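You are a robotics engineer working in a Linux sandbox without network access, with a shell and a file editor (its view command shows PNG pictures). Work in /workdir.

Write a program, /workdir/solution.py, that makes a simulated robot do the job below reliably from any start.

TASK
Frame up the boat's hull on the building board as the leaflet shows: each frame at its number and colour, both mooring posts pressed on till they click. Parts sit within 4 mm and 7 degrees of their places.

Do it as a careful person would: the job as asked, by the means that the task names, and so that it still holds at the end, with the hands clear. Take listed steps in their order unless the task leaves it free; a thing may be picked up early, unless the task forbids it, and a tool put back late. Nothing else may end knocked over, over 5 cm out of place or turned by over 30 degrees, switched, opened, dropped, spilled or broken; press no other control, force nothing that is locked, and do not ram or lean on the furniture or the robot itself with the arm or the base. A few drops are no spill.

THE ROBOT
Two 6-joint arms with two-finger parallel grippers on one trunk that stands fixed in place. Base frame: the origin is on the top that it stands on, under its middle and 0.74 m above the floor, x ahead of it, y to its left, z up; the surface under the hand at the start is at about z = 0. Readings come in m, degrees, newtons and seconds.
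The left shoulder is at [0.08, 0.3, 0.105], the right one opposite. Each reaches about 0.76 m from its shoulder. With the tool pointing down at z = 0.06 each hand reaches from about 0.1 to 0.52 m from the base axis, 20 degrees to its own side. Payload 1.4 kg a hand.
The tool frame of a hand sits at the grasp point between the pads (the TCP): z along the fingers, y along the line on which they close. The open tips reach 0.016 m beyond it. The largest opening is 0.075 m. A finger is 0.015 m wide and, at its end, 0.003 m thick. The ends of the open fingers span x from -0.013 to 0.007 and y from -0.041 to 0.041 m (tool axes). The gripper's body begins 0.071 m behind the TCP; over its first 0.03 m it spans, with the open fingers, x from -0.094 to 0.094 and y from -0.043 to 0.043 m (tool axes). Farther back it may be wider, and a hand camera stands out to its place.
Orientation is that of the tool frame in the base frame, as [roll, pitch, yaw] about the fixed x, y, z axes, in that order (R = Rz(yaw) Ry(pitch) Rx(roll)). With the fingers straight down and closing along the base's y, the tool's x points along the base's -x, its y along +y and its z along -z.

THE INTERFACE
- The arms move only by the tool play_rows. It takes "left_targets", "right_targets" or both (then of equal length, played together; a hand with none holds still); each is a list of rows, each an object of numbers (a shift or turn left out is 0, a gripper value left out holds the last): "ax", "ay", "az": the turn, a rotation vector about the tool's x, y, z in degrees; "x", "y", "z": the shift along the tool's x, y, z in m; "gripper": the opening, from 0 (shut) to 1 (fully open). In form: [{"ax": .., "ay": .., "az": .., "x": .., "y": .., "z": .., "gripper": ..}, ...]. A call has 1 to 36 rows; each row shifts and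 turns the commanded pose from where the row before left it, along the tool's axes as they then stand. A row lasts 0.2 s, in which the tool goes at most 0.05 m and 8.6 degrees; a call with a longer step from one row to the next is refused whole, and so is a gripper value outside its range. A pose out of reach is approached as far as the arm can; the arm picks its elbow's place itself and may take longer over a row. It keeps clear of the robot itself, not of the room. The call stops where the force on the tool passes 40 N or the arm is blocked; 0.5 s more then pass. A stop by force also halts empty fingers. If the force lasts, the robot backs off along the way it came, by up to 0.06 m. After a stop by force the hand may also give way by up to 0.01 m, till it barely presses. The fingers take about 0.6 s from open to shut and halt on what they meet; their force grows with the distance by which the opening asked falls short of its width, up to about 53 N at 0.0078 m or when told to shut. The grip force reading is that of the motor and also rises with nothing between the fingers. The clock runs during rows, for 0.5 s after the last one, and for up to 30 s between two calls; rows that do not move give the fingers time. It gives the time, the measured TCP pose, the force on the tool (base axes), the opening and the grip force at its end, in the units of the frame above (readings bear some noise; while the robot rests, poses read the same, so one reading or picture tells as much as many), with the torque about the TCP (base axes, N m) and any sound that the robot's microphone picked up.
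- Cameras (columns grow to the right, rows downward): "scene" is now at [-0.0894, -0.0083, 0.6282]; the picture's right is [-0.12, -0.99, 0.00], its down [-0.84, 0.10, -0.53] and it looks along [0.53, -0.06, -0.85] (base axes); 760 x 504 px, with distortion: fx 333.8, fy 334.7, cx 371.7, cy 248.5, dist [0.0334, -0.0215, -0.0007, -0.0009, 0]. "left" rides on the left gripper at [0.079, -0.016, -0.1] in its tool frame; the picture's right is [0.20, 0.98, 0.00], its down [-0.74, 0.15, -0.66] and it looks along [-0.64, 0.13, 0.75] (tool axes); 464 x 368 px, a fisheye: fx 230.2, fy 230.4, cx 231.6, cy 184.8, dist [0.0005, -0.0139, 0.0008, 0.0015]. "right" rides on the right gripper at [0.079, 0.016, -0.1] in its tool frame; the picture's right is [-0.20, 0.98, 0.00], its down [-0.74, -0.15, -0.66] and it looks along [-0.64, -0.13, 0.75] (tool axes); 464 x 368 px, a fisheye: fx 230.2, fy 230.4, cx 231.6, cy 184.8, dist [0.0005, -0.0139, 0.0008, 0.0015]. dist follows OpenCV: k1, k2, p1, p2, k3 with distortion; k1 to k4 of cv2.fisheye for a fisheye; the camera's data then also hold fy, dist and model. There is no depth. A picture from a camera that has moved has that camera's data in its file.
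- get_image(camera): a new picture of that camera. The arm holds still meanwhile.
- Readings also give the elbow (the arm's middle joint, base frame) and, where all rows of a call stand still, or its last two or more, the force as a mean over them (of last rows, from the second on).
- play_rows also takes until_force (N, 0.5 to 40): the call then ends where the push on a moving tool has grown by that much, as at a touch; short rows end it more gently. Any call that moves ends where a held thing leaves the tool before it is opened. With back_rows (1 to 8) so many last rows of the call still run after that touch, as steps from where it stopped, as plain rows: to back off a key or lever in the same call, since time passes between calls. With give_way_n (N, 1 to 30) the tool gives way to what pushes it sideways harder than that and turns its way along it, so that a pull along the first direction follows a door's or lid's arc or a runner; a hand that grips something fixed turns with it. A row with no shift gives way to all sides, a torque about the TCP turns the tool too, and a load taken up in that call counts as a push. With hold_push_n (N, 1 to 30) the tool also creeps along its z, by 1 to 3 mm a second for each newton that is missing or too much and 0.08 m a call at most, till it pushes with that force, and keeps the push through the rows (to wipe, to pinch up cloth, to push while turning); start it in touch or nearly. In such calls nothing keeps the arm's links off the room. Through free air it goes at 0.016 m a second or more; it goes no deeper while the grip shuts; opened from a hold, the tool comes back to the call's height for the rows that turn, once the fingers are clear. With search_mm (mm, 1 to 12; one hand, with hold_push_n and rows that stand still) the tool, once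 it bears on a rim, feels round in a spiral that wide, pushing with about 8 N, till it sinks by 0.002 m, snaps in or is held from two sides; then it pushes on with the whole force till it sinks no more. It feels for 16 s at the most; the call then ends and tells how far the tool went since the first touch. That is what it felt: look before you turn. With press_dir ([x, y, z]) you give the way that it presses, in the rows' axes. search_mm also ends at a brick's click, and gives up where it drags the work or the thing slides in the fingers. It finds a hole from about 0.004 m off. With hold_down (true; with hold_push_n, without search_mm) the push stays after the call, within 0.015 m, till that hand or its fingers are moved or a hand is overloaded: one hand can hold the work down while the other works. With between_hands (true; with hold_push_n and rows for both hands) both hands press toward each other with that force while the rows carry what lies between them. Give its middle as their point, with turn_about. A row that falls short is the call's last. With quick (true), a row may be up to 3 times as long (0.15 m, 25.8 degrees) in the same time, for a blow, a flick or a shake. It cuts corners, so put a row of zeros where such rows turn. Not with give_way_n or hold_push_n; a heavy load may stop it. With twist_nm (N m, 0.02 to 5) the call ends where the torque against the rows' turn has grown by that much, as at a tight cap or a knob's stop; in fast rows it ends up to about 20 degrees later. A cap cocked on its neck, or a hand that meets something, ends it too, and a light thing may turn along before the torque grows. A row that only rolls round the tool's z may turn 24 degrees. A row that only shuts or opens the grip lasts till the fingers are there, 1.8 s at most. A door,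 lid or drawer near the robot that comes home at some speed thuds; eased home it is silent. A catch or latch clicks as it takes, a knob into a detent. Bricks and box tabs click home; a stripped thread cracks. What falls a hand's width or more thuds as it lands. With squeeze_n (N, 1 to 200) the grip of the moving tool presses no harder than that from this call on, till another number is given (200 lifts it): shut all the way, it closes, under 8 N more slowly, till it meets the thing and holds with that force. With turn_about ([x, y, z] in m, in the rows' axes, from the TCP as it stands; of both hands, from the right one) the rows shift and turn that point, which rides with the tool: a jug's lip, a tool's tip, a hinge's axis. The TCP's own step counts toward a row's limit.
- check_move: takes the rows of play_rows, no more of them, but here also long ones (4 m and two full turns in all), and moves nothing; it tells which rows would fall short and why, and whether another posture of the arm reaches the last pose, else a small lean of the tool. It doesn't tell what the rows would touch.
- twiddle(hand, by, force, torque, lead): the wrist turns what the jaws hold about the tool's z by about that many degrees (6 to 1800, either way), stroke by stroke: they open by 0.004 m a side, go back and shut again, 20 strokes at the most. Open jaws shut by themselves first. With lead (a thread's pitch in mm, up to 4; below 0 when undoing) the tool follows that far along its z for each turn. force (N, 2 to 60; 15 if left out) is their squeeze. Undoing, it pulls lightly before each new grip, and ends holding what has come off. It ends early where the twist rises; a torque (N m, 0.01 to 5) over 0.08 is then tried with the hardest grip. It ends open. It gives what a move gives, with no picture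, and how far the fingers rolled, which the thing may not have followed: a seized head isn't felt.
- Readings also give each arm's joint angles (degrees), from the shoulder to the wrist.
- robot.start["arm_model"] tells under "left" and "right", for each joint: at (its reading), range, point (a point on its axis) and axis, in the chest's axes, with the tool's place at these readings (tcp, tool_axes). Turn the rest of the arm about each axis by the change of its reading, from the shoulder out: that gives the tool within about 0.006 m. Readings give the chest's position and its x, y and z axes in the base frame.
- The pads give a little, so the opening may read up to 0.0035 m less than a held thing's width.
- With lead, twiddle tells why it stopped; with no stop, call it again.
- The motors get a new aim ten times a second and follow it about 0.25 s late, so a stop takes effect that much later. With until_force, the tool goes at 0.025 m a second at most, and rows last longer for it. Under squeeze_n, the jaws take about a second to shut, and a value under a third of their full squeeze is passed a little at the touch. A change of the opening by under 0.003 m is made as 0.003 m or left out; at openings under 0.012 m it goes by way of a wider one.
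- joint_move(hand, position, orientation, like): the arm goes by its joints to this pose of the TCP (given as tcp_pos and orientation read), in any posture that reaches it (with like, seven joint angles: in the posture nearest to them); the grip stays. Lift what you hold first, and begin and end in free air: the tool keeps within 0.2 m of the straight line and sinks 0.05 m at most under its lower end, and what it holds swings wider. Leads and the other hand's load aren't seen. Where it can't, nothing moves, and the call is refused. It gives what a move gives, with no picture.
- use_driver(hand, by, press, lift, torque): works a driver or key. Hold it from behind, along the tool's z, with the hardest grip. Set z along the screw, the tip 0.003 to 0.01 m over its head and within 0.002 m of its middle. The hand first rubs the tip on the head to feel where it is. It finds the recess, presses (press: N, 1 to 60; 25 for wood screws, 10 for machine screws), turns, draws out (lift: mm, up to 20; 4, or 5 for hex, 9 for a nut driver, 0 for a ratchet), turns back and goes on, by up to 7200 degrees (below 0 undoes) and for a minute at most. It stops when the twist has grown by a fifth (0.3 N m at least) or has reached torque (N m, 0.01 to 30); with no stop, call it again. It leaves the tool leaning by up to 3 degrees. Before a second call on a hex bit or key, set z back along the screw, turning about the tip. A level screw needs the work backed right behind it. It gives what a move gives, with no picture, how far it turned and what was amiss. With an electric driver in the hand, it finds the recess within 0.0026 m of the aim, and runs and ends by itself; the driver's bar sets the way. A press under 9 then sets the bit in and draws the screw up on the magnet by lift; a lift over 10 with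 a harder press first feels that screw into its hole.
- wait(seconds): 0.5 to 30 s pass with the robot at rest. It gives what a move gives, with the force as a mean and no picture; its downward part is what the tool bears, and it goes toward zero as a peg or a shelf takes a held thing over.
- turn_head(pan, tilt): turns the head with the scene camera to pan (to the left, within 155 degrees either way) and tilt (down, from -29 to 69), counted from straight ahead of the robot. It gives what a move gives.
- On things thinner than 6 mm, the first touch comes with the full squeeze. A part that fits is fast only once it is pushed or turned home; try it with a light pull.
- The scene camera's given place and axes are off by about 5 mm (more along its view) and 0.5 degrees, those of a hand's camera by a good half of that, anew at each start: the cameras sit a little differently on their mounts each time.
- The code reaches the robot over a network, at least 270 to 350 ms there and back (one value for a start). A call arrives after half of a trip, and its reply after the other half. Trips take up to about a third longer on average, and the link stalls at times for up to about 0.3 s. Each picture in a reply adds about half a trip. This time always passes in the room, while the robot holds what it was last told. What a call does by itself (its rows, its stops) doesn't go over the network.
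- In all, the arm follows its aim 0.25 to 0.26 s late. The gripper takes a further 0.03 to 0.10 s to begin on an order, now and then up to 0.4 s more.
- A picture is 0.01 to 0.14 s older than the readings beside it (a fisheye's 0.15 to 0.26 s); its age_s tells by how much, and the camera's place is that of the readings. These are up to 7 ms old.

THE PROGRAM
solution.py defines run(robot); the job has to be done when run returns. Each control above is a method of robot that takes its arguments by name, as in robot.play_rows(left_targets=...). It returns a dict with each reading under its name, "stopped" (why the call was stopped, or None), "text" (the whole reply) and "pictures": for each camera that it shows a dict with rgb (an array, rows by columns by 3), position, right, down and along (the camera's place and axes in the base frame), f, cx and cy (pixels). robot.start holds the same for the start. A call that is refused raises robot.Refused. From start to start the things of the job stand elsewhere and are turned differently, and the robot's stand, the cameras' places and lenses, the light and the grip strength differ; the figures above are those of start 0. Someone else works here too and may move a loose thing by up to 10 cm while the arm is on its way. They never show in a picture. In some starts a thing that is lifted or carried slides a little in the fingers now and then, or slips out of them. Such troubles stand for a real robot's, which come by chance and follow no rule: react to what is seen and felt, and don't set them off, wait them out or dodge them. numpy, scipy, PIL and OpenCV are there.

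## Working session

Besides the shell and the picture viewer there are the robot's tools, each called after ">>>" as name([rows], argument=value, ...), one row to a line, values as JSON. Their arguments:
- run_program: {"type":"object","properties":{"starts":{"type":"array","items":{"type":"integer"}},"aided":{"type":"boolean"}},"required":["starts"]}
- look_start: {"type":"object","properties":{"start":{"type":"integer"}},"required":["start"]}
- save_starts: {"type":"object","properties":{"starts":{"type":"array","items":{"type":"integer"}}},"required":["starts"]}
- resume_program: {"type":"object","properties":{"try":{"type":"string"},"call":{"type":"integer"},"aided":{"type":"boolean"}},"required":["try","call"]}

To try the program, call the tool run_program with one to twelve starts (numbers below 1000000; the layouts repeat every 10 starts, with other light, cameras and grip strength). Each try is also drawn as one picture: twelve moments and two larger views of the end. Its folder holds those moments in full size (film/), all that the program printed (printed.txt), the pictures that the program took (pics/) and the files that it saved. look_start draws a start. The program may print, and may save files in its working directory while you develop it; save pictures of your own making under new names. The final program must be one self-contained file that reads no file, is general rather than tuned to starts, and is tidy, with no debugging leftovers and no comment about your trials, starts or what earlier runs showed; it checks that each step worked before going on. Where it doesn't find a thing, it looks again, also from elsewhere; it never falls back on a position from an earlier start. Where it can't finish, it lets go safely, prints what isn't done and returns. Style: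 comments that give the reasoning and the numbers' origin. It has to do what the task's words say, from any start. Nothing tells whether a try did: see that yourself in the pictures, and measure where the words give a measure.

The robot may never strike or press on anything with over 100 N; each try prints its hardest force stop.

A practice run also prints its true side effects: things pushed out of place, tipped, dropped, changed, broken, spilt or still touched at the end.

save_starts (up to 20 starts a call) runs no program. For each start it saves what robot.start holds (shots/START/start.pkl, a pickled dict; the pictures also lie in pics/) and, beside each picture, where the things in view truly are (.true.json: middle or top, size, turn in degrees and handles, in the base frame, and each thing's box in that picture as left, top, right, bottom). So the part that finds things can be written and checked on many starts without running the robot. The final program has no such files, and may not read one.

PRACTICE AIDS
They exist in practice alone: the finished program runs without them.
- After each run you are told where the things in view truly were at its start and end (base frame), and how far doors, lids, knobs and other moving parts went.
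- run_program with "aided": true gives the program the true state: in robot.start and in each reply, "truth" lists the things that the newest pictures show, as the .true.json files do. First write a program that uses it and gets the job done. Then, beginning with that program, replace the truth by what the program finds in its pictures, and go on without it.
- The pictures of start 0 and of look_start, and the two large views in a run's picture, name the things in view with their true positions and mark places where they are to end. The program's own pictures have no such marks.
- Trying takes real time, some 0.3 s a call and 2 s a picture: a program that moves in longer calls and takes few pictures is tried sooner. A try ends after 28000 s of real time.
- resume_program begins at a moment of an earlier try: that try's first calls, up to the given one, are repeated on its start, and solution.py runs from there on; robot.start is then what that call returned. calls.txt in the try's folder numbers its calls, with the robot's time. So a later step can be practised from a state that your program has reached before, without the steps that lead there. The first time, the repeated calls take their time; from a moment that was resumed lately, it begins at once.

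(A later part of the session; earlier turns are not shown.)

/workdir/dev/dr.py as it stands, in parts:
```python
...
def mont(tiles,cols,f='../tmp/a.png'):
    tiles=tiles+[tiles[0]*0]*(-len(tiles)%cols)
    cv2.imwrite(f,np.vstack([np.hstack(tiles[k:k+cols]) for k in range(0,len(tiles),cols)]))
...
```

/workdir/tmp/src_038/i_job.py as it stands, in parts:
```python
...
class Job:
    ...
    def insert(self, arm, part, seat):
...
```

View /workdir/runs/039_start111/film.png

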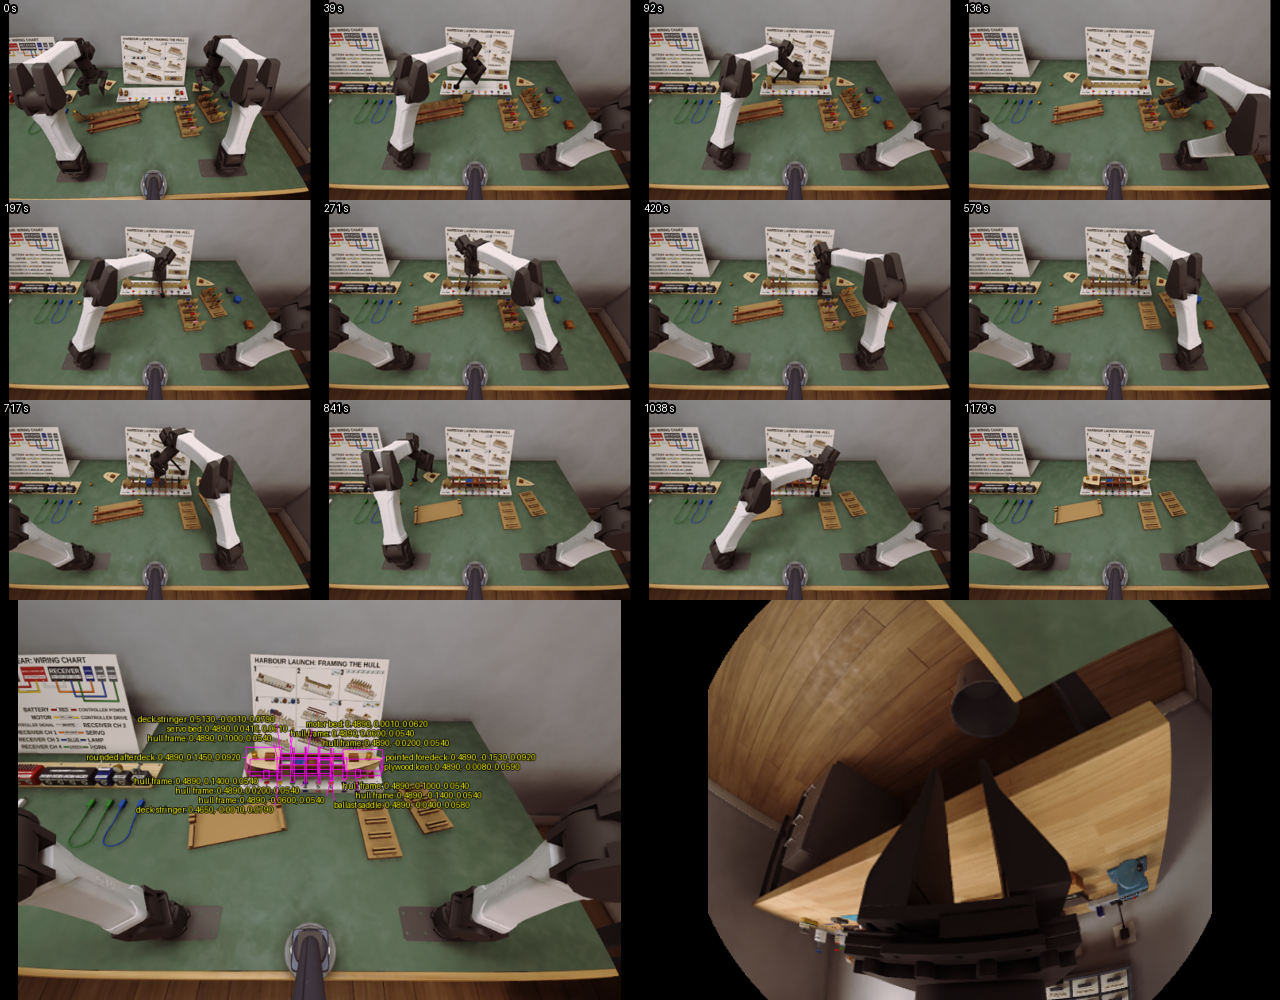

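```bash
cd /workdir && python3 - <<'E'
import sys,glob,cv2,numpy as np
sys.path.insert(0,'dev');from mont import mont
ims=[]
for s in (110,111,112,114,115,116,117,118):
    f=sorted(glob.glob(f'runs/039_start{s}/film/*.png'))[-1]
    im=cv2.imread(f)
    ims.append(cv2.resize(im[90:330,150:560],None,fx=1.3,fy=1.3,interpolation=cv2.INTER_CUBIC))
    ps=sorted(glob.glob(f'runs/039_start{s}/pics/*.png'),key=lambda p:int(p.split('/')[-1].split('_')[0]))
    ims.append(cv2.imread(ps[-1]))
    cv2.putText(ims[-1],str(s),(5,25),0,0.8,(0,255,255),2)
mont(ims,4,'tmp/a.png',1)
E
sed -n 420,700p src/i_job.py
```

```text
                raised = max(gate.level(part.error(seat)) - part.error(seat)[2], 0)
                way = np.linspace(place, np.append(place[:2], gate.height - 5 - raised), 5)
                arm.shift((way - at)[int(norm(place - at) < 0.3):] @ seat.world()[:3, :3].T)
                at = way[-1]
                log("  gate", gate.height, part.error(seat))
                if gate.height and (gate.level(part.error(seat)) > gate.height - 3 or gate.ends.any()):
                    self.watch(arm)
                passed = not gate.height or gate.level(part.error(seat)) < gate.height - 1.8
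            if not passed:
                log("  STUCK", part.error(seat))
                index = np.argmin([abs(other.height - other.level(part.error(seat))) for other in seat.gates[:index + 1]])
                hunches[index].miss((tried - seat.gates[index].place)[:2])
            elif gate is seat.gates[-1]:
                way = np.linspace(at, at * [1, 1, 0] - 4 * UP, 3 + int(abs(at[2]) / 3))[1:]
                arm.shift((way - at) @ seat.world()[:3, :3].T)
                return True
            else:
                index += 1
        return False

    def draw_on(self, arm, part, seat, at, place, gate, hunch):
        """Feel a hole onto its peg or tab; returns whether it is on, and the new `at`.

        Tilted and set down short of its place, the part has the peg's edge in its hole.  It is drawn along,
        pressing with a few newtons, till the hole's wall must have met the peg, and is then set upright."""
        def follow(start, *legs):
            steps = [start]
            for end, rows in legs:
                steps += list(np.linspace(steps[-1], end, rows + 1)[1:])
            poses = np.array([seat.world() @ pose(x, y, z, ay=tilt) for x, y, z, tilt in steps])
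            arm.nudge(poses[1:] @ inv(poses[0]))

        (x, y, _), level, tilt = place, gate.height - gate.depth * hunch.firmness, seat.tilt
        end = np.array([x / 3, y, min(level - 3, gate.height - 8)])
        follow([*at, tilt], ([*place, tilt], 1 + 2 * (at[2] > place[2] + 3)), ([x, y, level + 1, tilt], 5),
               ([gate.draw, y, level, tilt], 14), ([x / 3, y, level - 1, tilt], 6), ([*end, 0], 5))
        log("  upright", part.error(seat), arm.reply[arm.side + "_force"], hunch.firmness)
        self.watch(arm)
        log("  seen", part.error(seat))
        off = self.unrocked(part, seat)
        if part.error(seat)[2] < min(gate.height - 2, 0.76 * gate.height) and norm(off[:2]) < 4:
            return True, end
        # Pressed too lightly, it skips over the edge; too firmly, friction holds it where it was set down.
        hunch.firmness = np.clip(hunch.firmness * (1.25 if off[0] * np.sign(gate.draw) > 0.5 else 0.75), 0.45, 1.6)
        hover = np.append(place[:2], seat.gates[0].hover(tilt)[2])
        follow([*end, 0], ([*hover, 0], 5), ([*hover + 10 * UP, tilt], 3), ([*hover + 3 * UP, tilt], 3),
               ([*hover, tilt], 3), ([*hover, tilt], 1))
        self.watch(arm)
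        log("  lifted", part.error(seat))
        return False, hover + (self.unrocked(part, seat) - hover).clip(-4, 4) * 0.8

    @staticmethod
    def askew(part, seat):
        """How far the part is turned from the way it should go in; 1 is just tolerable."""
        turned = part.error(seat)[3:] - [0, seat.tilt, 0]
        swing = np.abs(np.cross(turned * DEG, part.shape.corners)).max(0)
        return max(*(swing / [1.2, 1.2, 2.2 + abs(seat.tilt)]), norm(turned) / 1.5)

    @staticmethod
    def press(arm, point, most):
        """Push straight down at a point, harder and harder up to `most` newtons, till a post clicks."""
        change, start = arm.springs(point) @ UP, arm.aim
        for push in range(3, most + 1, 3):
            if arm.snapped or not arm.play([start - change * (push - 1.5), start - change * push]):
                break
            log("  press", push, arm.snapped, arm.reply[arm.side + "_force"])
        arm.play(arm.paced([start], 6))

    def thumb(self, arm, post):
        """Press a post that stands on its peg home with the shut fingers' ends."""
        upright = self.viewpoint(arm, post.world()[:3, 3], 20)

        def over(height):
            return shifted(upright, apply(post.world(), post.shape.high * UP) + height * UP - (upright @ TIP)[:3, 3])

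        self.travel(arm, over(LOOK_HEIGHT), 0)
        for height in (12, 6, 6):
            self.sight(arm, post, LAST_SIGHT)
            arm.glide(over(height))
        arm.play(arm.line(over(-4), 3))
        self.press(arm, post.world()[:3, 3], 30)
        arm.play(arm.line(over(LOOK_HEIGHT), 10, 1), 40)

    def insert(self, arm, part, seat):
        hover, hunches = seat.gates[0].hover(seat.tilt) + 2 * UP, [Hunch(gate) for gate in seat.gates]
        self.travel(arm, self.carrying(arm, seat, np.append(hover[:2], seat.rise)))
        for _ in range(4):
            self.watch(arm, True)
            for _ in range(5):
                arm.glide(self.carrying(arm, seat, hover))
                self.watch(arm)
                log("  hover", part.error(seat) - np.append(hover, [0, seat.tilt, 0]))
                if norm(part.error(seat)[:2] - hover[:2]) < 3 and self.askew(part, seat) < 1:
                    break
            self.heel = turn_of(self.keel.local)[0]
            if self.lower(arm, part, seat, hunches):
                return
            arm.shift(np.outer(np.arange(4, max(hover[2] + 16 - part.error(seat)[2], 9), 4), UP))
        raise Mishap(f"the {part.name} does not go in")

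    @staticmethod
    def carrying(arm, seat, offset):
        """The tool pose that holds the part so far from a seat."""
        return seat.world() @ pose(*offset, ay=seat.tilt) @ inv(arm.held.world()) @ arm.tool.world()

    def put(self, arm, part, seat):
        if seat.air:
            self.travel(arm, self.carrying(arm, seat, 0 * UP))
            part.seat = seat
            part.expect(part.local, [1] * 6)
            return
        if seat.gates:
            arm.snapped = False
            self.insert(arm, part, seat)
            if part in self.posts:
                self.press(arm, part.world()[:3, 3], 18)  # any harder, and it slides in the fingers
            log("  down", part.error(seat))
        else:
            self.travel(arm, pose(z=seat.rise) @ self.carrying(arm, seat, 0 * UP))
            arm.play(arm.line(pose(z=-6) @ self.carrying(arm, seat, 0 * UP), 4))
        arm.shift([2 * UP, 4 * UP])
        if not seat.gates:
            off = inv(seat.local) @ part.world()
            seat = Seat(None, shifted(seat.local, seat.local[:3, :3] @ off[:3, 3] * (1 - UP)), seat.rise)
        swivel = 2.5 if part in self.frames else 1  # the keel's notch lets a frame turn by 5 degrees
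        part.rest_in(seat, [0.7, 1, 3, 1.5, 1.5, swivel] if seat.gates else on_table(2, 3))
        self.let_go(arm, 35)
        if part in self.beds and seat.gates:  # the frames hide a bed from where the hand now is
            self.travel(arm, self.viewpoint(arm, seat.world()[:3, 3], 30))
        self.sight(arm, part, LAST_SIGHT if seat.gates else FIRST_SIGHT)
        if part in self.posts and seat.gates and not arm.snapped and norm(part.error(seat)[:2]) < 4:
            self.thumb(arm, part)
            self.sight(arm, part, LAST_SIGHT)
        log("RESULT", part.name, part.error(seat))
        if seat.gates and not (self.seated(part, seat) and (arm.snapped or part not in self.posts)):
            part.rest_in(Seat(seat.bearer, part.local, seat.rise), [1] * 6)
            raise Mishap(f"the {part.name} does not sit right")
        if seat.gates:
            self.leave_in(part, seat)

    def leave_in(self, part, seat):
        """A part that sits right is where its seat is, within the seat's play."""
        part.rest_in(seat, [0.4, 0.4, 0.2, 0.5, 0.1, 0.15] if part is self.keel else [0.3, 0.2, 0.2, 0.3, 0.6, 1.5])
        part.done = seat in part.homes

    @staticmethod
    def seated(part, seat):
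        """The task allows 4 mm and 7 degrees; a part that has caught is, at one end, as high as that gate."""
        error, ends = part.error(seat), part.shape.corners * [1, 0, 1]
        off = apply(pose(*error), ends) - ends
        lowest = min(gate.height for gate in seat.gates if gate.height)
        return norm(off.mean(0)[:2]) < 3.5 and off[:, 2].max() < min(0.6 * lowest, 5) and norm(error[3:]) < 6.5

    def viewpoint(self, arm, place, pitch):
        """A tool pose that looks at a place on the boat from the robot's side."""
        tool = pose(*place + 60 * UP, az=yaw_of(self.board.world()) + 90) @ pose(-20) @ pointing(0, pitch)
        return max((tool @ pose(back, 0, 0) for back in range(0, 90, 10)), key=lambda tool: min(leeway(arm.joints_for(tool)), 8))

    # ---- deciding

    def vacant(self, part, seats):
        middles = [apply(other.seat.world(), other.middle) for other in self.parts
                   if other is not part and other.seat and other.paint == part.paint and other is not self.keel]
        return [seat for seat in seats if all(norm(apply(seat.world(), part.middle) - middle) > 8 for middle in middles)]

    def table_stops(self, part, face, count=3):
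        """Roomy places near the table's middle for the part to lie on one of its faces, at eight turns."""
        lying = pose(z=-apply(face, part.shape.corners - part.middle)[:, 2].min()) @ face @ pose(*-part.middle)
        places = np.array(list(itertools.product(range(170, 400, 15), range(-180, 181, 15), [0])), float)
        seats = []
        for yaw in range(0, 360, 45):
            outline = apply(pose(az=yaw) @ lying, part.shape.points[::len(part.shape.points) // 30])
            points = (places[:, None] + outline).reshape(-1, 3)
            gaps = self.room.distance(points, np.full(len(points), 50.0), [part]).reshape(len(places), -1).min(1)
            rating = np.where(gaps > 10, gaps - np.hypot(places[:, 0] - 300, places[:, 1]) / 10, -np.inf)
            for _ in range(count):
                best = places[rating.argmax()]
                seats += [Seat(None, pose(*best, az=yaw) @ lying, 20)] * int(np.isfinite(rating.max()))
                rating[np.linalg.norm(places - best, axis=1) < 50] = -np.inf
        return seats

    def stops(self, part):
        """Where a part can wait upright: a frame in another's free slot, the smaller parts on the table."""
        if part in self.frames:
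            return self.vacant(part, [seat for frame in self.frames if frame is not part for seat in frame.homes])
        return [] if part is self.keel else self.table_stops(part, part.faces[0])

    def plan(self, part):
        """Home if one grip serves both ends; else by way of a stop, or of the other hand."""
        homes = self.vacant(part, part.homes)
        usual = Planner(self.room, self.arms, part, homes, part.grips)
        move = usual.home()
        if part.seat.air or move and move.price < STOP_PRICE + 2:
            return move
        stops = self.stops(part)
        move = cheapest([move, usual.to_stop(stops, part.grips)])
        if move and move.price < 4 * STOP_PRICE:
            return move
        # A part that has fallen over is taken in any way that it can be, if only to get it out into the open.
        anyhow = Planner(self.room, self.arms, part, homes, part.rescues)
        lying = [stop for face in part.faces[1:] for stop in self.table_stops(part, face, 2)]
        return cheapest([move, anyhow.home(), usual.to_stop(stops, part.rescues), usual.to_other_hand(),
                         anyhow.to_stop(lying, part.rescues), anyhow.to_stop(lying, part.rescues, np.full(len(lying), 30))])

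    def set_down(self, arm):
        """Put the held part on the table, on whichever face the hand can best manage, or else just as it hangs."""
        part, hold = arm.held, inv(arm.held.world()) @ arm.tool.world()
        for faces in (part.faces, [pose(0, 0, 0, *turn_of(pointing(0, 15) @ inv(hold)))]):
            stops = [stop for face in faces for stop in self.table_stops(part, face)]
            prices = Planner(self.room, self.arms, part, stops, Grips([(hold, arm.opening, 0)])).ends[arm][:, 0]
            if np.isfinite(prices.min()):
                break
        self.put(arm, part, stops[prices.argmin()])

    def advance(self, parts):
        """Do the next thing toward seating one of the parts."""
        for arm in self.arms:
            if arm.held and arm.held.seat is None:  # its move went wrong: once more, and then a new grip
                move, self.errand = self.errand, None
                return self.put(arm, arm.held, move.seat) if move and move.arm is arm else self.set_down(arm)
        if self.last in parts and self.last.seat is None and self.seek(self.last) and self.last.done:
            return
        # A part that is on its way goes on; otherwise the hardest goes first, while there is room.
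        moves = []
        for part in sorted(parts, key=lambda part: part is not self.last):
            move = part.seat and self.vacant(part, part.homes) and self.plan(part)
            moves += [(move.price, part, move)] if move else []
            if part is self.last and (moves or part.seat and part.seat.air):
                break
        if not moves:
            return self.find_a_way(parts)
        _, self.last, move = max(moves, key=lambda entry: entry[0])
        log("PLAN", self.last.name, move.arm.side, "home" if move.seat in self.last.homes else "air" if move.seat.air else "stop", round(np.arccos(-move.hold[2, 2]) / DEG), apply(move.hold, [0, 0, 10]), move.price)
        self.errand = move
        if self.take(self.last, move):
            self.put(move.arm, self.last, move.seat)

    def find_a_way(self, parts):
        """None of the parts can be taken as things stand."""
        for arm in self.arms:
            if arm.held:
                return self.set_down(arm)
        for part in parts:
            move = part.seat and part.tumbled and Planner(self.room, self.arms, part, part.homes, part.grips).by_dragging()
            if move:
                self.last = part
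                log("PLAN", part.name, move.arm.side, "drag", 0, move.seat.local[:3, 3] - part.world()[:3, 3], move.price)
                return self.drag(part, move)
        for part in sorted(parts, key=lambda part: part.seat is not None):
            if part.seat:
                part.lose(fell=True)
            if self.seek(part):
                return
        raise Mishap(f"the {parts[0].name} is nowhere to be seen")

    def clock(self):
        return max(arm.reply["time"] for arm in self.arms)

    def persist(self, action, tries, finished):
        """Repeat an action, backing off after each mishap, till it has had its effect."""
        deadline = self.clock() + PATIENCE
        for attempt in itertools.takewhile(lambda _: self.clock() < deadline, range(tries)):
            checkpoint(self)
            try:
                if self.upset and self.busy:
                    self.back_off(self.busy)
                self.upset = False
                action(attempt)
            except (Mishap, self.robot.Refused, ValueError) as mishap:  # the last: a fit or a plan with nothing to go on
                print(f"Trouble: {mishap}.")
                log("MISHAP", mishap)
                self.upset = True
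            if not self.upset and finished():
                return True
        return False

    def prepare(self, attempt):
        self.survey(PANS[attempt])
        for arm in self.arms:
            self.calibrate(arm)
```

View /workdir/tmp/a.png

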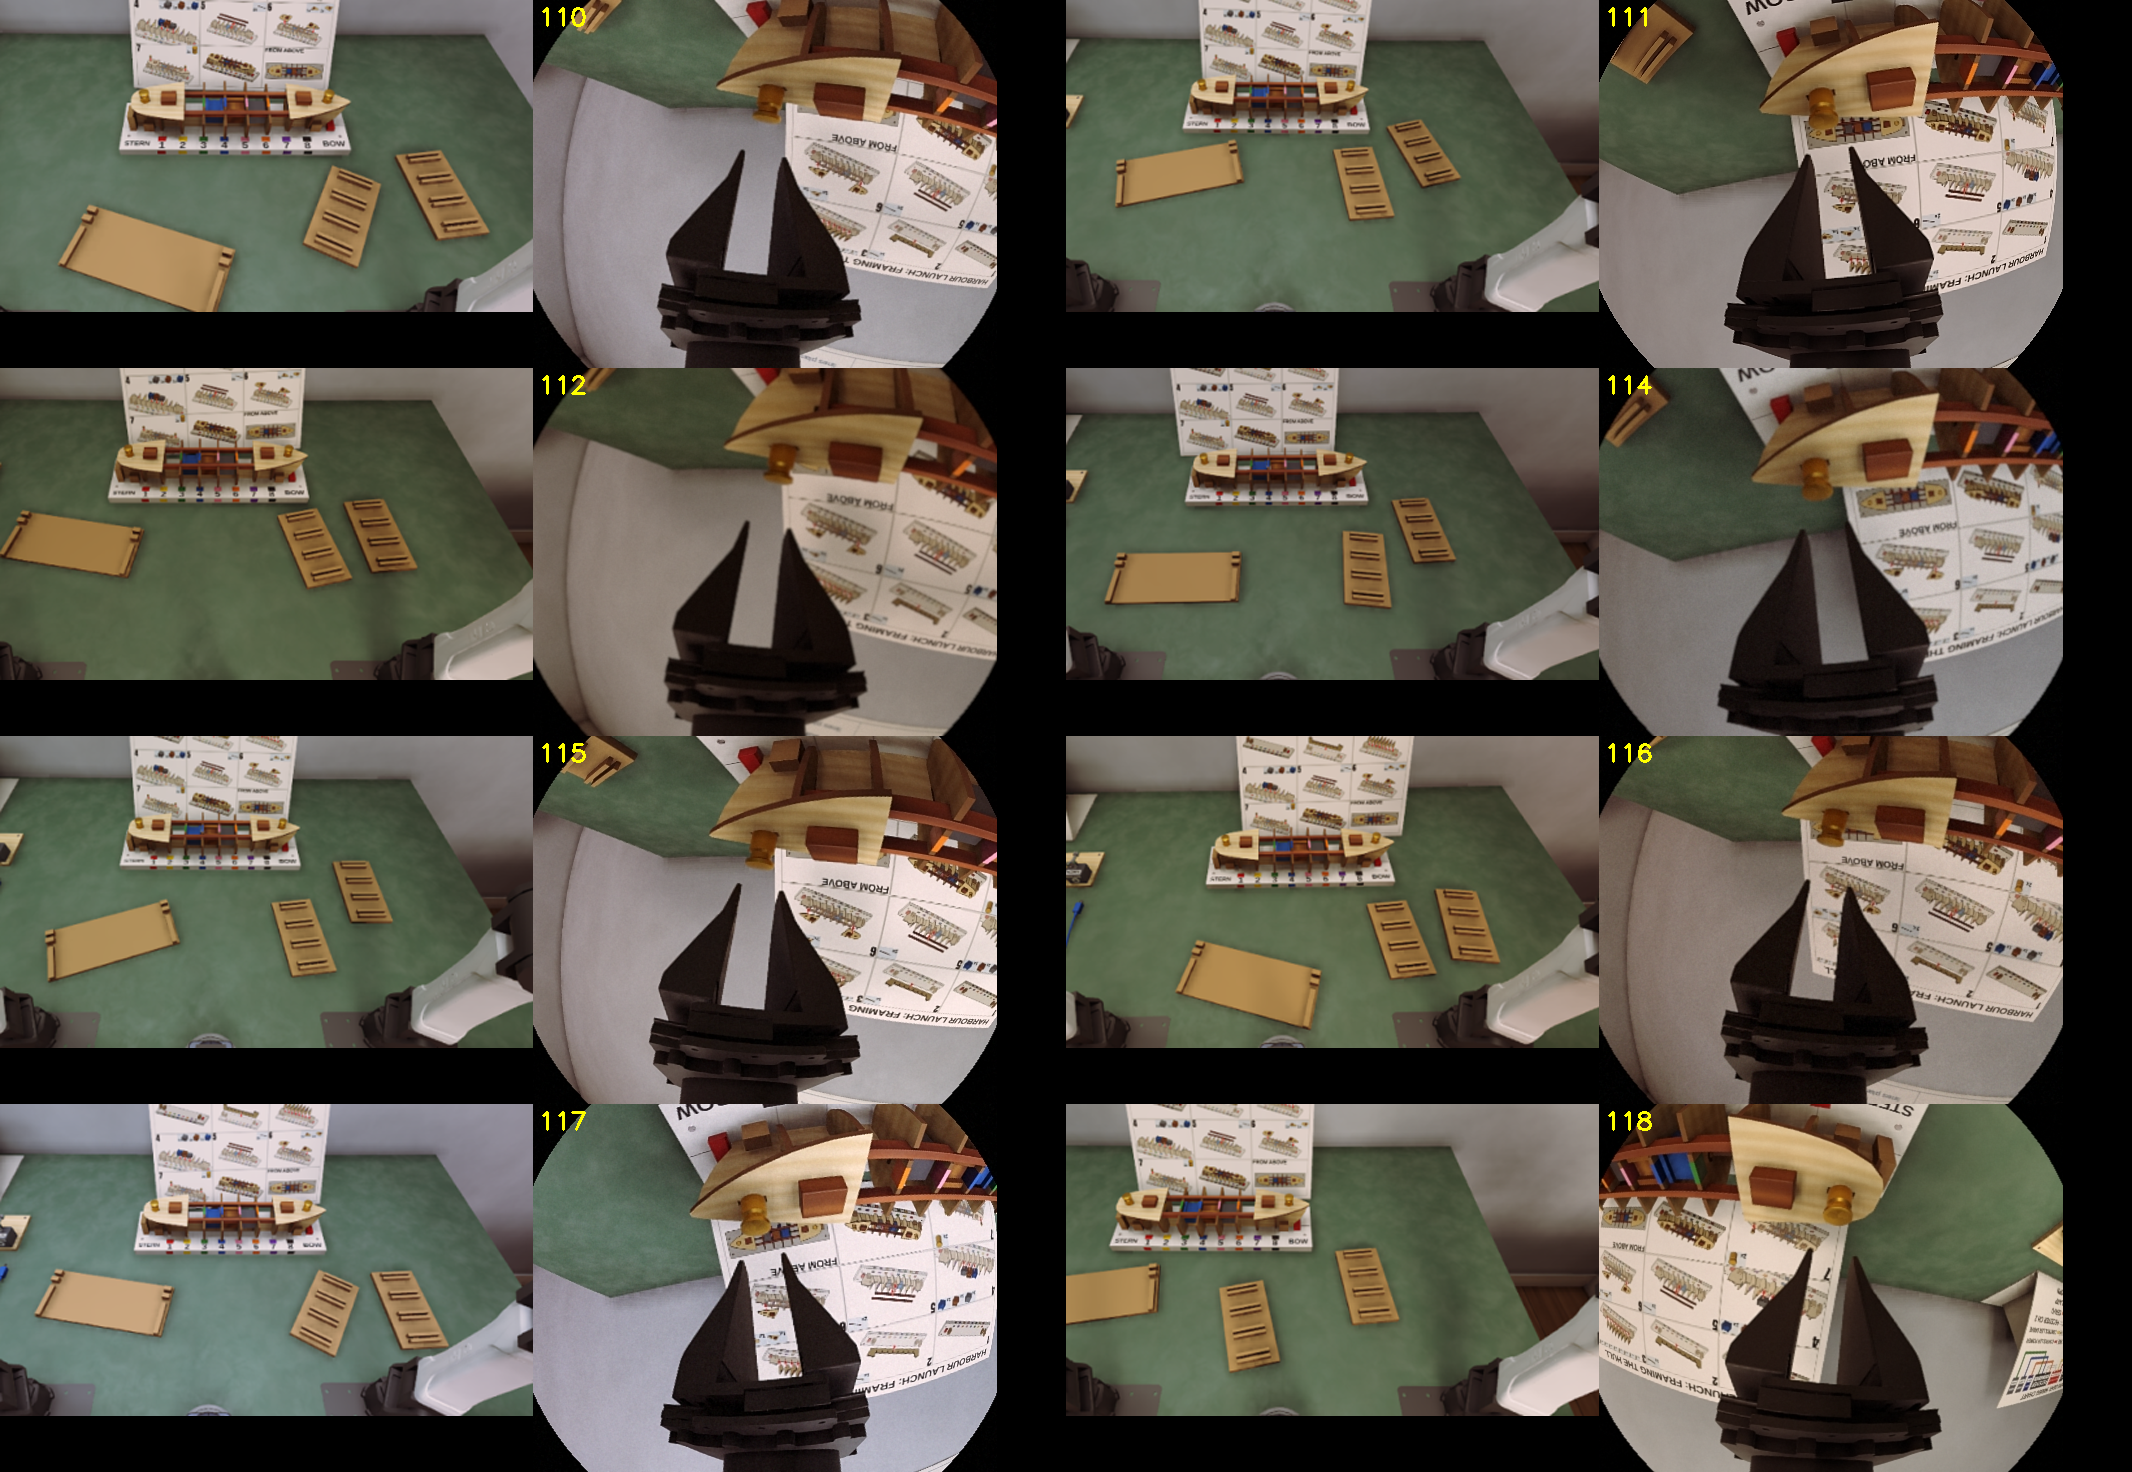

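>>> run_program(starts=[113,119,2043,3159,4271,5386,6497,7508])

```text
start 113: the program ran to its end; ended at 1687 s after 838 calls; force stops 1, the hardest at 40 N; side effects: none; picture: runs/040_start113/film.png
truly, at the start (base frame, m): plywood keel middle [0.339, 0.197, 0.049], turned -89.0 degrees; hull frame middle [0.235, -0.214, 0.04], turned -84.0 degrees; hull frame middle [0.281, -0.209, 0.04], turned -84.0 degrees; hull frame middle [0.327, -0.204, 0.04], turned -84.0 degrees; hull frame middle [0.373, -0.2, 0.04], turned -84.0 degrees; hull frame middle [0.206, -0.336, 0.04], turned -98.0 degrees; hull frame middle [0.252, -0.342, 0.04], turned -98.0 degrees; hull frame middle [0.297, -0.349, 0.04], turned -98.0 degrees; hull frame middle [0.343, -0.355, 0.04], turned -98.0 degrees; motor bed middle [0.355, -0.493, 0.016], turned -119.0 degrees; servo bed middle [0.44, -0.413, 0.016], turned -89.0 degrees; ballast saddle middle [0.435, -0.476, 0.012], turned -124.0 degrees; deck stringer middle [0.259, 0.2, 0.023], turned -89.0 degrees; deck stringer middle [0.3, 0.194, 0.023], turned -89.0 degrees; pointed foredeck middle [0.578, -0.338, 0.008], turned -122.0 degrees; rounded afterdeck middle [0.519, 0.304, 0.008], turned -74.0 degrees
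truly, at the end (base frame, m): plywood keel middle [0.489, -0.009, 0.059], turned -90.0 degrees; hull frame middle [0.489, -0.021, 0.054], turned 180.0 degrees; hull frame middle [0.489, 0.139, 0.054], turned 0.0 degrees; hull frame middle [0.489, -0.101, 0.054], turned 180.0 degrees; hull frame middle [0.489, 0.019, 0.054], turned 180.0 degrees; hull frame middle [0.489, 0.1, 0.054], turned 0.0 degrees; hull frame middle [0.489, -0.14, 0.054], turned 0.0 degrees; hull frame middle [0.489, 0.06, 0.054], turned 0.0 degrees; hull frame middle [0.489, -0.06, 0.054], turned 0.0 degrees; motor bed middle [0.489, 0.0, 0.062], turned 90.0 degrees; servo bed middle [0.489, 0.039, 0.061], turned 90.0 degrees; ballast saddle middle [0.489, -0.041, 0.058], turned -90.0 degrees; deck stringer middle [0.513, 0.0, 0.079], turned -90.0 degrees; deck stringer middle [0.465, 0.0, 0.079], turned -90.0 degrees; pointed foredeck middle [0.49, -0.154, 0.092], turned -91.0 degrees; rounded afterdeck middle [0.489, 0.144, 0.092], turned -90.0 degrees
Trouble: the ballast saddle is not where it was seen.
The hull is framed up and both posts have clicked.

start 119: the program ran to its end; ended at 1094 s after 556 calls; force stops 0; side effects: none; picture: runs/040_start119/film.png
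truly, at the start (base frame, m): plywood keel middle [0.257, 0.219, 0.049], turned -78.0 degrees; hull frame middle [0.152, -0.141, 0.04], turned -103.0 degrees; hull frame middle [0.197, -0.152, 0.04], turned -103.0 degrees; hull frame middle [0.241, -0.162, 0.04], turned -103.0 degrees; hull frame middle [0.286, -0.173, 0.04], turned -103.0 degrees; hull frame middle [0.187, -0.345, 0.04], turned -87.0 degrees; hull frame middle [0.233, -0.343, 0.04], turned -87.0 degrees; hull frame middle [0.278, -0.341, 0.04], turned -87.0 degrees; hull frame middle [0.324, -0.339, 0.04], turned -87.0 degrees; motor bed middle [0.34, -0.478, 0.016], turned -60.0 degrees; servo bed middle [0.417, -0.413, 0.016], turned -112.0 degrees; ballast saddle middle [0.458, -0.479, 0.012], turned -94.0 degrees; deck stringer middle [0.179, 0.206, 0.023], turned -78.0 degrees; deck stringer middle [0.22, 0.208, 0.023], turned -78.0 degrees; pointed foredeck middle [0.506, -0.311, 0.008], turned -80.0 degrees; rounded afterdeck middle [0.528, 0.299, 0.008], turned -119.0 degrees
truly, at the end (base frame, m): plywood keel middle [0.489, -0.008, 0.059], turned -90.0 degrees; hull frame middle [0.489, -0.02, 0.054], turned 0.0 degrees; hull frame middle [0.489, 0.141, 0.054], turned 0.0 degrees; hull frame middle [0.489, -0.099, 0.054], turned -180.0 degrees; hull frame middle [0.489, 0.02, 0.054], turned 0.0 degrees; hull frame middle [0.489, 0.101, 0.054], turned 0.0 degrees; hull frame middle [0.489, -0.14, 0.054], turned 0.0 degrees; hull frame middle [0.489, 0.061, 0.054], turned 0.0 degrees; hull frame middle [0.489, -0.059, 0.054], turned 0.0 degrees; motor bed middle [0.489, 0.0, 0.062], turned 90.0 degrees; servo bed middle [0.489, 0.042, 0.061], turned -90.0 degrees; ballast saddle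 middle [0.489, -0.039, 0.058], turned 90.0 degrees; deck stringer middle [0.513, 0.0, 0.079], turned -90.0 degrees; deck stringer middle [0.465, -0.001, 0.079], turned -90.0 degrees; pointed foredeck middle [0.489, -0.153, 0.092], turned -91.0 degrees; rounded afterdeck middle [0.489, 0.145, 0.092], turned -90.0 degrees
Trouble: the servo bed is not where it was seen.
The hull is framed up and both posts have clicked.

start 2043: the program ran to its end; ended at 1366 s after 709 calls; force stops 0; side effects: none; picture: runs/040_start2043/film.png
truly, at the start (base frame, m): plywood keel middle [0.339, 0.197, 0.049], turned -89.0 degrees; hull frame middle [0.235, -0.214, 0.04], turned -84.0 degrees; hull frame middle [0.281, -0.209, 0.04], turned -84.0 degrees; hull frame middle [0.327, -0.204, 0.04], turned -84.0 degrees; hull frame middle [0.373, -0.2, 0.04], turned -84.0 degrees; hull frame middle [0.206, -0.336, 0.04], turned -98.0 degrees; hull frame middle [0.252, -0.342, 0.04], turned -98.0 degrees; hull frame middle [0.297, -0.349, 0.04], turned -98.0 degrees; hull frame middle [0.343, -0.355, 0.04], turned -98.0 degrees; motor bed middle [0.355, -0.493, 0.016], turned -119.0 degrees; servo bed middle [0.44, -0.413, 0.016], turned -89.0 degrees; ballast saddle middle [0.435, -0.476, 0.012], turned -124.0 degrees; deck stringer middle [0.259, 0.2, 0.023], turned -89.0 degrees; deck stringer middle [0.3, 0.194, 0.023], turned -89.0 degrees; pointed foredeck middle [0.578, -0.338, 0.008], turned -122.0 degrees; rounded afterdeck middle [0.519, 0.304, 0.008], turned -74.0 degrees
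truly, at the end (base frame, m): plywood keel middle [0.489, -0.008, 0.059], turned -90.0 degrees; hull frame middle [0.489, -0.02, 0.054], turned 180.0 degrees; hull frame middle [0.489, 0.141, 0.054], turned 0.0 degrees; hull frame middle [0.489, -0.1, 0.054], turned -180.0 degrees; hull frame middle [0.489, 0.02, 0.054], turned 180.0 degrees; hull frame middle [0.489, 0.101, 0.054], turned 0.0 degrees; hull frame middle [0.489, -0.14, 0.054], turned -4.0 degrees; hull frame middle [0.489, 0.06, 0.054], turned 0.0 degrees; hull frame middle [0.489, -0.06, 0.054], turned 0.0 degrees; motor bed middle [0.489, -0.001, 0.062], turned 90.0 degrees; servo bed middle [0.489, 0.041, 0.061], turned 90.0 degrees; ballast saddle middle [0.489, -0.039, 0.058], turned -90.0 degrees; deck stringer middle [0.513, -0.001, 0.079], turned -90.0 degrees; deck stringer middle [0.465, 0.002, 0.079], turned -90.0 degrees; pointed foredeck middle [0.489, -0.153, 0.092], turned -91.0 degrees; rounded afterdeck middle [0.489, 0.145, 0.092], turned -90.0 degrees
The hull is framed up and both posts have clicked.

start 3159: the program ran to its end; ended at 1307 s after 648 calls; force stops 1, the hardest at 40 N; side effects: none; picture: runs/040_start3159/film.png
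truly, at the start (base frame, m): plywood keel middle [0.257, 0.219, 0.049], turned -78.0 degrees; hull frame middle [0.152, -0.141, 0.04], turned -103.0 degrees; hull frame middle [0.197, -0.152, 0.04], turned -103.0 degrees; hull frame middle [0.241, -0.162, 0.04], turned -103.0 degrees; hull frame middle [0.286, -0.173, 0.04], turned -103.0 degrees; hull frame middle [0.187, -0.345, 0.04], turned -87.0 degrees; hull frame middle [0.233, -0.343, 0.04], turned -87.0 degrees; hull frame middle [0.278, -0.341, 0.04], turned -87.0 degrees; hull frame middle [0.324, -0.339, 0.04], turned -87.0 degrees; motor bed middle [0.34, -0.478, 0.016], turned -60.0 degrees; servo bed middle [0.417, -0.413, 0.016], turned -112.0 degrees; ballast saddle middle [0.458, -0.479, 0.012], turned -94.0 degrees; deck stringer middle [0.179, 0.206, 0.023], turned -78.0 degrees; deck stringer middle [0.22, 0.208, 0.023], turned -78.0 degrees; pointed foredeck middle [0.506, -0.311, 0.008], turned -80.0 degrees; rounded afterdeck middle [0.528, 0.299, 0.008], turned -119.0 degrees
truly, at the end (base frame, m): plywood keel middle [0.489, -0.008, 0.059], turned -90.0 degrees; hull frame middle [0.489, -0.02, 0.054], turned 0.0 degrees; hull frame middle [0.489, 0.14, 0.054], turned 0.0 degrees; hull frame middle [0.489, -0.1, 0.054], turned -179.0 degrees; hull frame middle [0.489, 0.02, 0.054], turned 0.0 degrees; hull frame middle [0.489, 0.1, 0.054], turned -1.0 degrees; hull frame middle [0.489, -0.14, 0.054], turned 0.0 degrees; hull frame middle [0.489, 0.06, 0.054], turned 0.0 degrees; hull frame middle [0.489, -0.06, 0.054], turned 0.0 degrees; motor bed middle [0.489, 0.0, 0.062], turned 90.0 degrees; servo bed middle [0.489, 0.042, 0.061], turned -90.0 degrees; ballast saddle middle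 [0.489, -0.039, 0.058], turned 89.0 degrees; deck stringer middle [0.513, -0.001, 0.079], turned -90.0 degrees; deck stringer middle [0.465, -0.001, 0.079], turned -90.0 degrees; pointed foredeck middle [0.489, -0.153, 0.092], turned -90.0 degrees; rounded afterdeck middle [0.489, 0.145, 0.092], turned -90.0 degrees
Trouble: the ballast saddle is nowhere to be seen.
The hull is framed up and both posts have clicked.

start 4271: the program ran to its end; ended at 1254 s after 682 calls; force stops 0; side effects: none; picture: runs/040_start4271/film.png
truly, at the start (base frame, m): plywood keel middle [0.351, 0.214, 0.049], turned -77.0 degrees; hull frame middle [0.219, -0.191, 0.04], turned -84.0 degrees; hull frame middle [0.265, -0.186, 0.04], turned -84.0 degrees; hull frame middle [0.311, -0.181, 0.04], turned -84.0 degrees; hull frame middle [0.356, -0.177, 0.04], turned -84.0 degrees; hull frame middle [0.298, -0.351, 0.04], turned -75.0 degrees; hull frame middle [0.343, -0.339, 0.04], turned -75.0 degrees; hull frame middle [0.387, -0.327, 0.04], turned -75.0 degrees; hull frame middle [0.432, -0.315, 0.04], turned -75.0 degrees; motor bed middle [0.233, -0.48, 0.016], turned -94.0 degrees; servo bed middle [0.397, -0.485, 0.016], turned -124.0 degrees; ballast saddle middle [0.47, -0.463, 0.012], turned -94.0 degrees; deck stringer middle [0.273, 0.199, 0.023], turned -77.0 degrees; deck stringer middle [0.313, 0.203, 0.023], turned -77.0 degrees; pointed foredeck middle [0.547, -0.333, 0.008], turned -106.0 degrees; rounded afterdeck middle [0.606, 0.319, 0.008], turned -115.0 degrees
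truly, at the end (base frame, m): plywood keel middle [0.489, -0.008, 0.059], turned -90.0 degrees; hull frame middle [0.489, -0.02, 0.054], turned -180.0 degrees; hull frame middle [0.489, 0.141, 0.054], turned 0.0 degrees; hull frame middle [0.489, -0.099, 0.054], turned -179.0 degrees; hull frame middle [0.489, 0.02, 0.054], turned 180.0 degrees; hull frame middle [0.489, 0.101, 0.054], turned 0.0 degrees; hull frame middle [0.489, -0.14, 0.054], turned 0.0 degrees; hull frame middle [0.489, 0.061, 0.054], turned 0.0 degrees; hull frame middle [0.489, -0.06, 0.054], turned 0.0 degrees; motor bed middle [0.489, -0.001, 0.062], turned 90.0 degrees; servo bed middle [0.489, 0.042, 0.061], turned -90.0 degrees; ballast saddle middle [0.489, -0.04, 0.058], turned 90.0 degrees; deck stringer middle [0.513, 0.0, 0.079], turned -90.0 degrees; deck stringer middle [0.465, -0.001, 0.079], turned -90.0 degrees; pointed foredeck middle [0.49, -0.153, 0.092], turned -91.0 degrees; rounded afterdeck middle [0.489, 0.146, 0.092], turned -90.0 degrees
The hull is framed up and both posts have clicked.

start 5386: the program ran to its end; ended at 1145 s after 572 calls; force stops 0; side effects: none; picture: runs/040_start5386/film.png
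truly, at the start (base frame, m): plywood keel middle [0.187, 0.049, 0.049], turned -106.0 degrees; hull frame middle [0.169, -0.256, 0.04], turned -84.0 degrees; hull frame middle [0.215, -0.251, 0.04], turned -84.0 degrees; hull frame middle [0.261, -0.246, 0.04], turned -84.0 degrees; hull frame middle [0.307, -0.242, 0.04], turned -84.0 degrees; hull frame middle [0.193, -0.386, 0.04], turned -97.0 degrees; hull frame middle [0.239, -0.391, 0.04], turned -97.0 degrees; hull frame middle [0.285, -0.397, 0.04], turned -97.0 degrees; hull frame middle [0.33, -0.402, 0.04], turned -97.0 degrees; motor bed middle [0.28, -0.564, 0.016], turned -111.0 degrees; servo bed middle [0.303, -0.506, 0.016], turned -77.0 degrees; ballast saddle middle [0.431, -0.466, 0.012], turned -107.0 degrees; deck stringer middle [0.112, 0.074, 0.023], turned -106.0 degrees; deck stringer middle [0.149, 0.058, 0.023], turned -106.0 degrees; pointed foredeck middle [0.452, -0.361, 0.008], turned -82.0 degrees; rounded afterdeck middle [0.365, 0.261, 0.008], turned -93.0 degrees
truly, at the end (base frame, m): plywood keel middle [0.439, -0.059, 0.059], turned -90.0 degrees; hull frame middle [0.439, -0.071, 0.054], turned 0.0 degrees; hull frame middle [0.439, 0.089, 0.054], turned -1.0 degrees; hull frame middle [0.439, -0.151, 0.054], turned -180.0 degrees; hull frame middle [0.439, -0.031, 0.054], turned -180.0 degrees; hull frame middle [0.439, 0.049, 0.054], turned 0.0 degrees; hull frame middle [0.439, -0.191, 0.054], turned 0.0 degrees; hull frame middle [0.439, 0.009, 0.054], turned 0.0 degrees; hull frame middle [0.439, -0.11, 0.054], turned 0.0 degrees; motor bed middle [0.439, -0.052, 0.062], turned 90.0 degrees; servo bed middle [0.439, -0.01, 0.061], turned 90.0 degrees; ballast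 saddle middle [0.439, -0.091, 0.058], turned -90.0 degrees; deck stringer middle [0.415, -0.051, 0.079], turned -90.0 degrees; deck stringer middle [0.463, -0.051, 0.079], turned -90.0 degrees; pointed foredeck middle [0.439, -0.204, 0.092], turned -91.0 degrees; rounded afterdeck middle [0.439, 0.094, 0.092], turned -89.0 degrees
The hull is framed up and both posts have clicked.

start 6497: the program ran to its end; ended at 1048 s after 554 calls; force stops 0; side effects: none; picture: runs/040_start6497/film.png
truly, at the start (base frame, m): plywood keel middle [0.289, 0.205, 0.049], turned -100.0 degrees; hull frame middle [0.166, -0.201, 0.04], turned -120.0 degrees; hull frame middle [0.206, -0.224, 0.04], turned -120.0 degrees; hull frame middle [0.246, -0.246, 0.04], turned -120.0 degrees; hull frame middle [0.286, -0.269, 0.04], turned -120.0 degrees; hull frame middle [0.158, -0.41, 0.04], turned -87.0 degrees; hull frame middle [0.204, -0.408, 0.04], turned -87.0 degrees; hull frame middle [0.25, -0.406, 0.04], turned -87.0 degrees; hull frame middle [0.296, -0.404, 0.04], turned -87.0 degrees; motor bed middle [0.146, -0.493, 0.016], turned -82.0 degrees; servo bed middle [0.305, -0.516, 0.016], turned -118.0 degrees; ballast saddle middle [0.44, -0.47, 0.012], turned -101.0 degrees; deck stringer middle [0.212, 0.222, 0.023], turned -100.0 degrees; deck stringer middle [0.25, 0.209, 0.023], turned -100.0 degrees; pointed foredeck middle [0.413, -0.365, 0.008], turned -85.0 degrees; rounded afterdeck middle [0.463, 0.271, 0.008], turned -55.0 degrees
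truly, at the end (base frame, m): plywood keel middle [0.439, -0.059, 0.059], turned -90.0 degrees; hull frame middle [0.439, -0.071, 0.054], turned 0.0 degrees; hull frame middle [0.439, 0.09, 0.054], turned 0.0 degrees; hull frame middle [0.439, -0.15, 0.054], turned -179.0 degrees; hull frame middle [0.439, -0.031, 0.054], turned -180.0 degrees; hull frame middle [0.439, 0.05, 0.054], turned 0.0 degrees; hull frame middle [0.439, -0.191, 0.054], turned 0.0 degrees; hull frame middle [0.439, 0.009, 0.054], turned 0.0 degrees; hull frame middle [0.439, -0.111, 0.054], turned 0.0 degrees; motor bed middle [0.439, -0.052, 0.062], turned 90.0 degrees; servo bed middle [0.439, -0.01, 0.061], turned -90.0 degrees; ballast saddle middle [0.439, -0.091, 0.058], turned 90.0 degrees; deck stringer middle [0.463, -0.052, 0.079], turned -90.0 degrees; deck stringer middle [0.415, -0.052, 0.079], turned -90.0 degrees; pointed foredeck middle [0.439, -0.204, 0.092], turned -91.0 degrees; rounded afterdeck middle [0.439, 0.094, 0.092], turned -90.0 degrees
Trouble: the frame 8 slipped out of the fingers.
Trouble: the afterdeck is not where it was seen.
The hull is framed up and both posts have clicked.

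start 7508: the program ran to its end; ended at 1170 s after 601 calls; force stops 0; side effects: none; picture: runs/040_start7508/film.png
truly, at the start (base frame, m): plywood keel middle [0.297, 0.38, 0.049], turned -81.0 degrees; hull frame middle [0.135, 0.046, 0.04], turned -77.0 degrees; hull frame middle [0.18, 0.056, 0.04], turned -77.0 degrees; hull frame middle [0.224, 0.066, 0.04], turned -77.0 degrees; hull frame middle [0.269, 0.076, 0.04], turned -77.0 degrees; hull frame middle [0.217, -0.182, 0.04], turned -83.0 degrees; hull frame middle [0.263, -0.177, 0.04], turned -83.0 degrees; hull frame middle [0.309, -0.171, 0.04], turned -83.0 degrees; hull frame middle [0.354, -0.166, 0.04], turned -83.0 degrees; motor bed middle [0.212, -0.296, 0.016], turned -102.0 degrees; servo bed middle [0.344, -0.289, 0.016], turned -96.0 degrees; ballast saddle middle [0.426, -0.304, 0.012], turned -62.0 degrees; deck stringer middle [0.219, 0.371, 0.023], turned -81.0 degrees; deck stringer middle [0.259, 0.371, 0.023], turned -81.0 degrees; pointed foredeck middle [0.561, -0.172, 0.008], turned -70.0 degrees; rounded afterdeck middle [0.427, 0.464, 0.008], turned -101.0 degrees
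truly, at the end (base frame, m): plywood keel middle [0.439, 0.141, 0.059], turned -90.0 degrees; hull frame middle [0.439, 0.129, 0.054], turned 0.0 degrees; hull frame middle [0.439, 0.289, 0.054], turned 0.0 degrees; hull frame middle [0.439, 0.05, 0.054], turned 0.0 degrees; hull frame middle [0.439, 0.169, 0.054], turned 0.0 degrees; hull frame middle [0.439, 0.249, 0.054], turned -1.0 degrees; hull frame middle [0.439, 0.009, 0.054], turned 0.0 degrees; hull frame middle [0.439, 0.209, 0.054], turned -1.0 degrees; hull frame middle [0.439, 0.089, 0.054], turned 0.0 degrees; motor bed middle [0.439, 0.15, 0.062], turned 90.0 degrees; servo bed middle [0.439, 0.19, 0.061], turned 90.0 degrees; ballast saddle middle [0.439, 0.11, 0.058], turned -90.0 degrees; deck stringer middle [0.464, 0.148, 0.079], turned -90.0 degrees; deck stringer middle [0.415, 0.148, 0.079], turned -90.0 degrees; pointed foredeck middle [0.439, -0.004, 0.092], turned -91.0 degrees; rounded afterdeck middle [0.439, 0.295, 0.092], turned -90.0 degrees
The hull is framed up and both posts have clicked.
```

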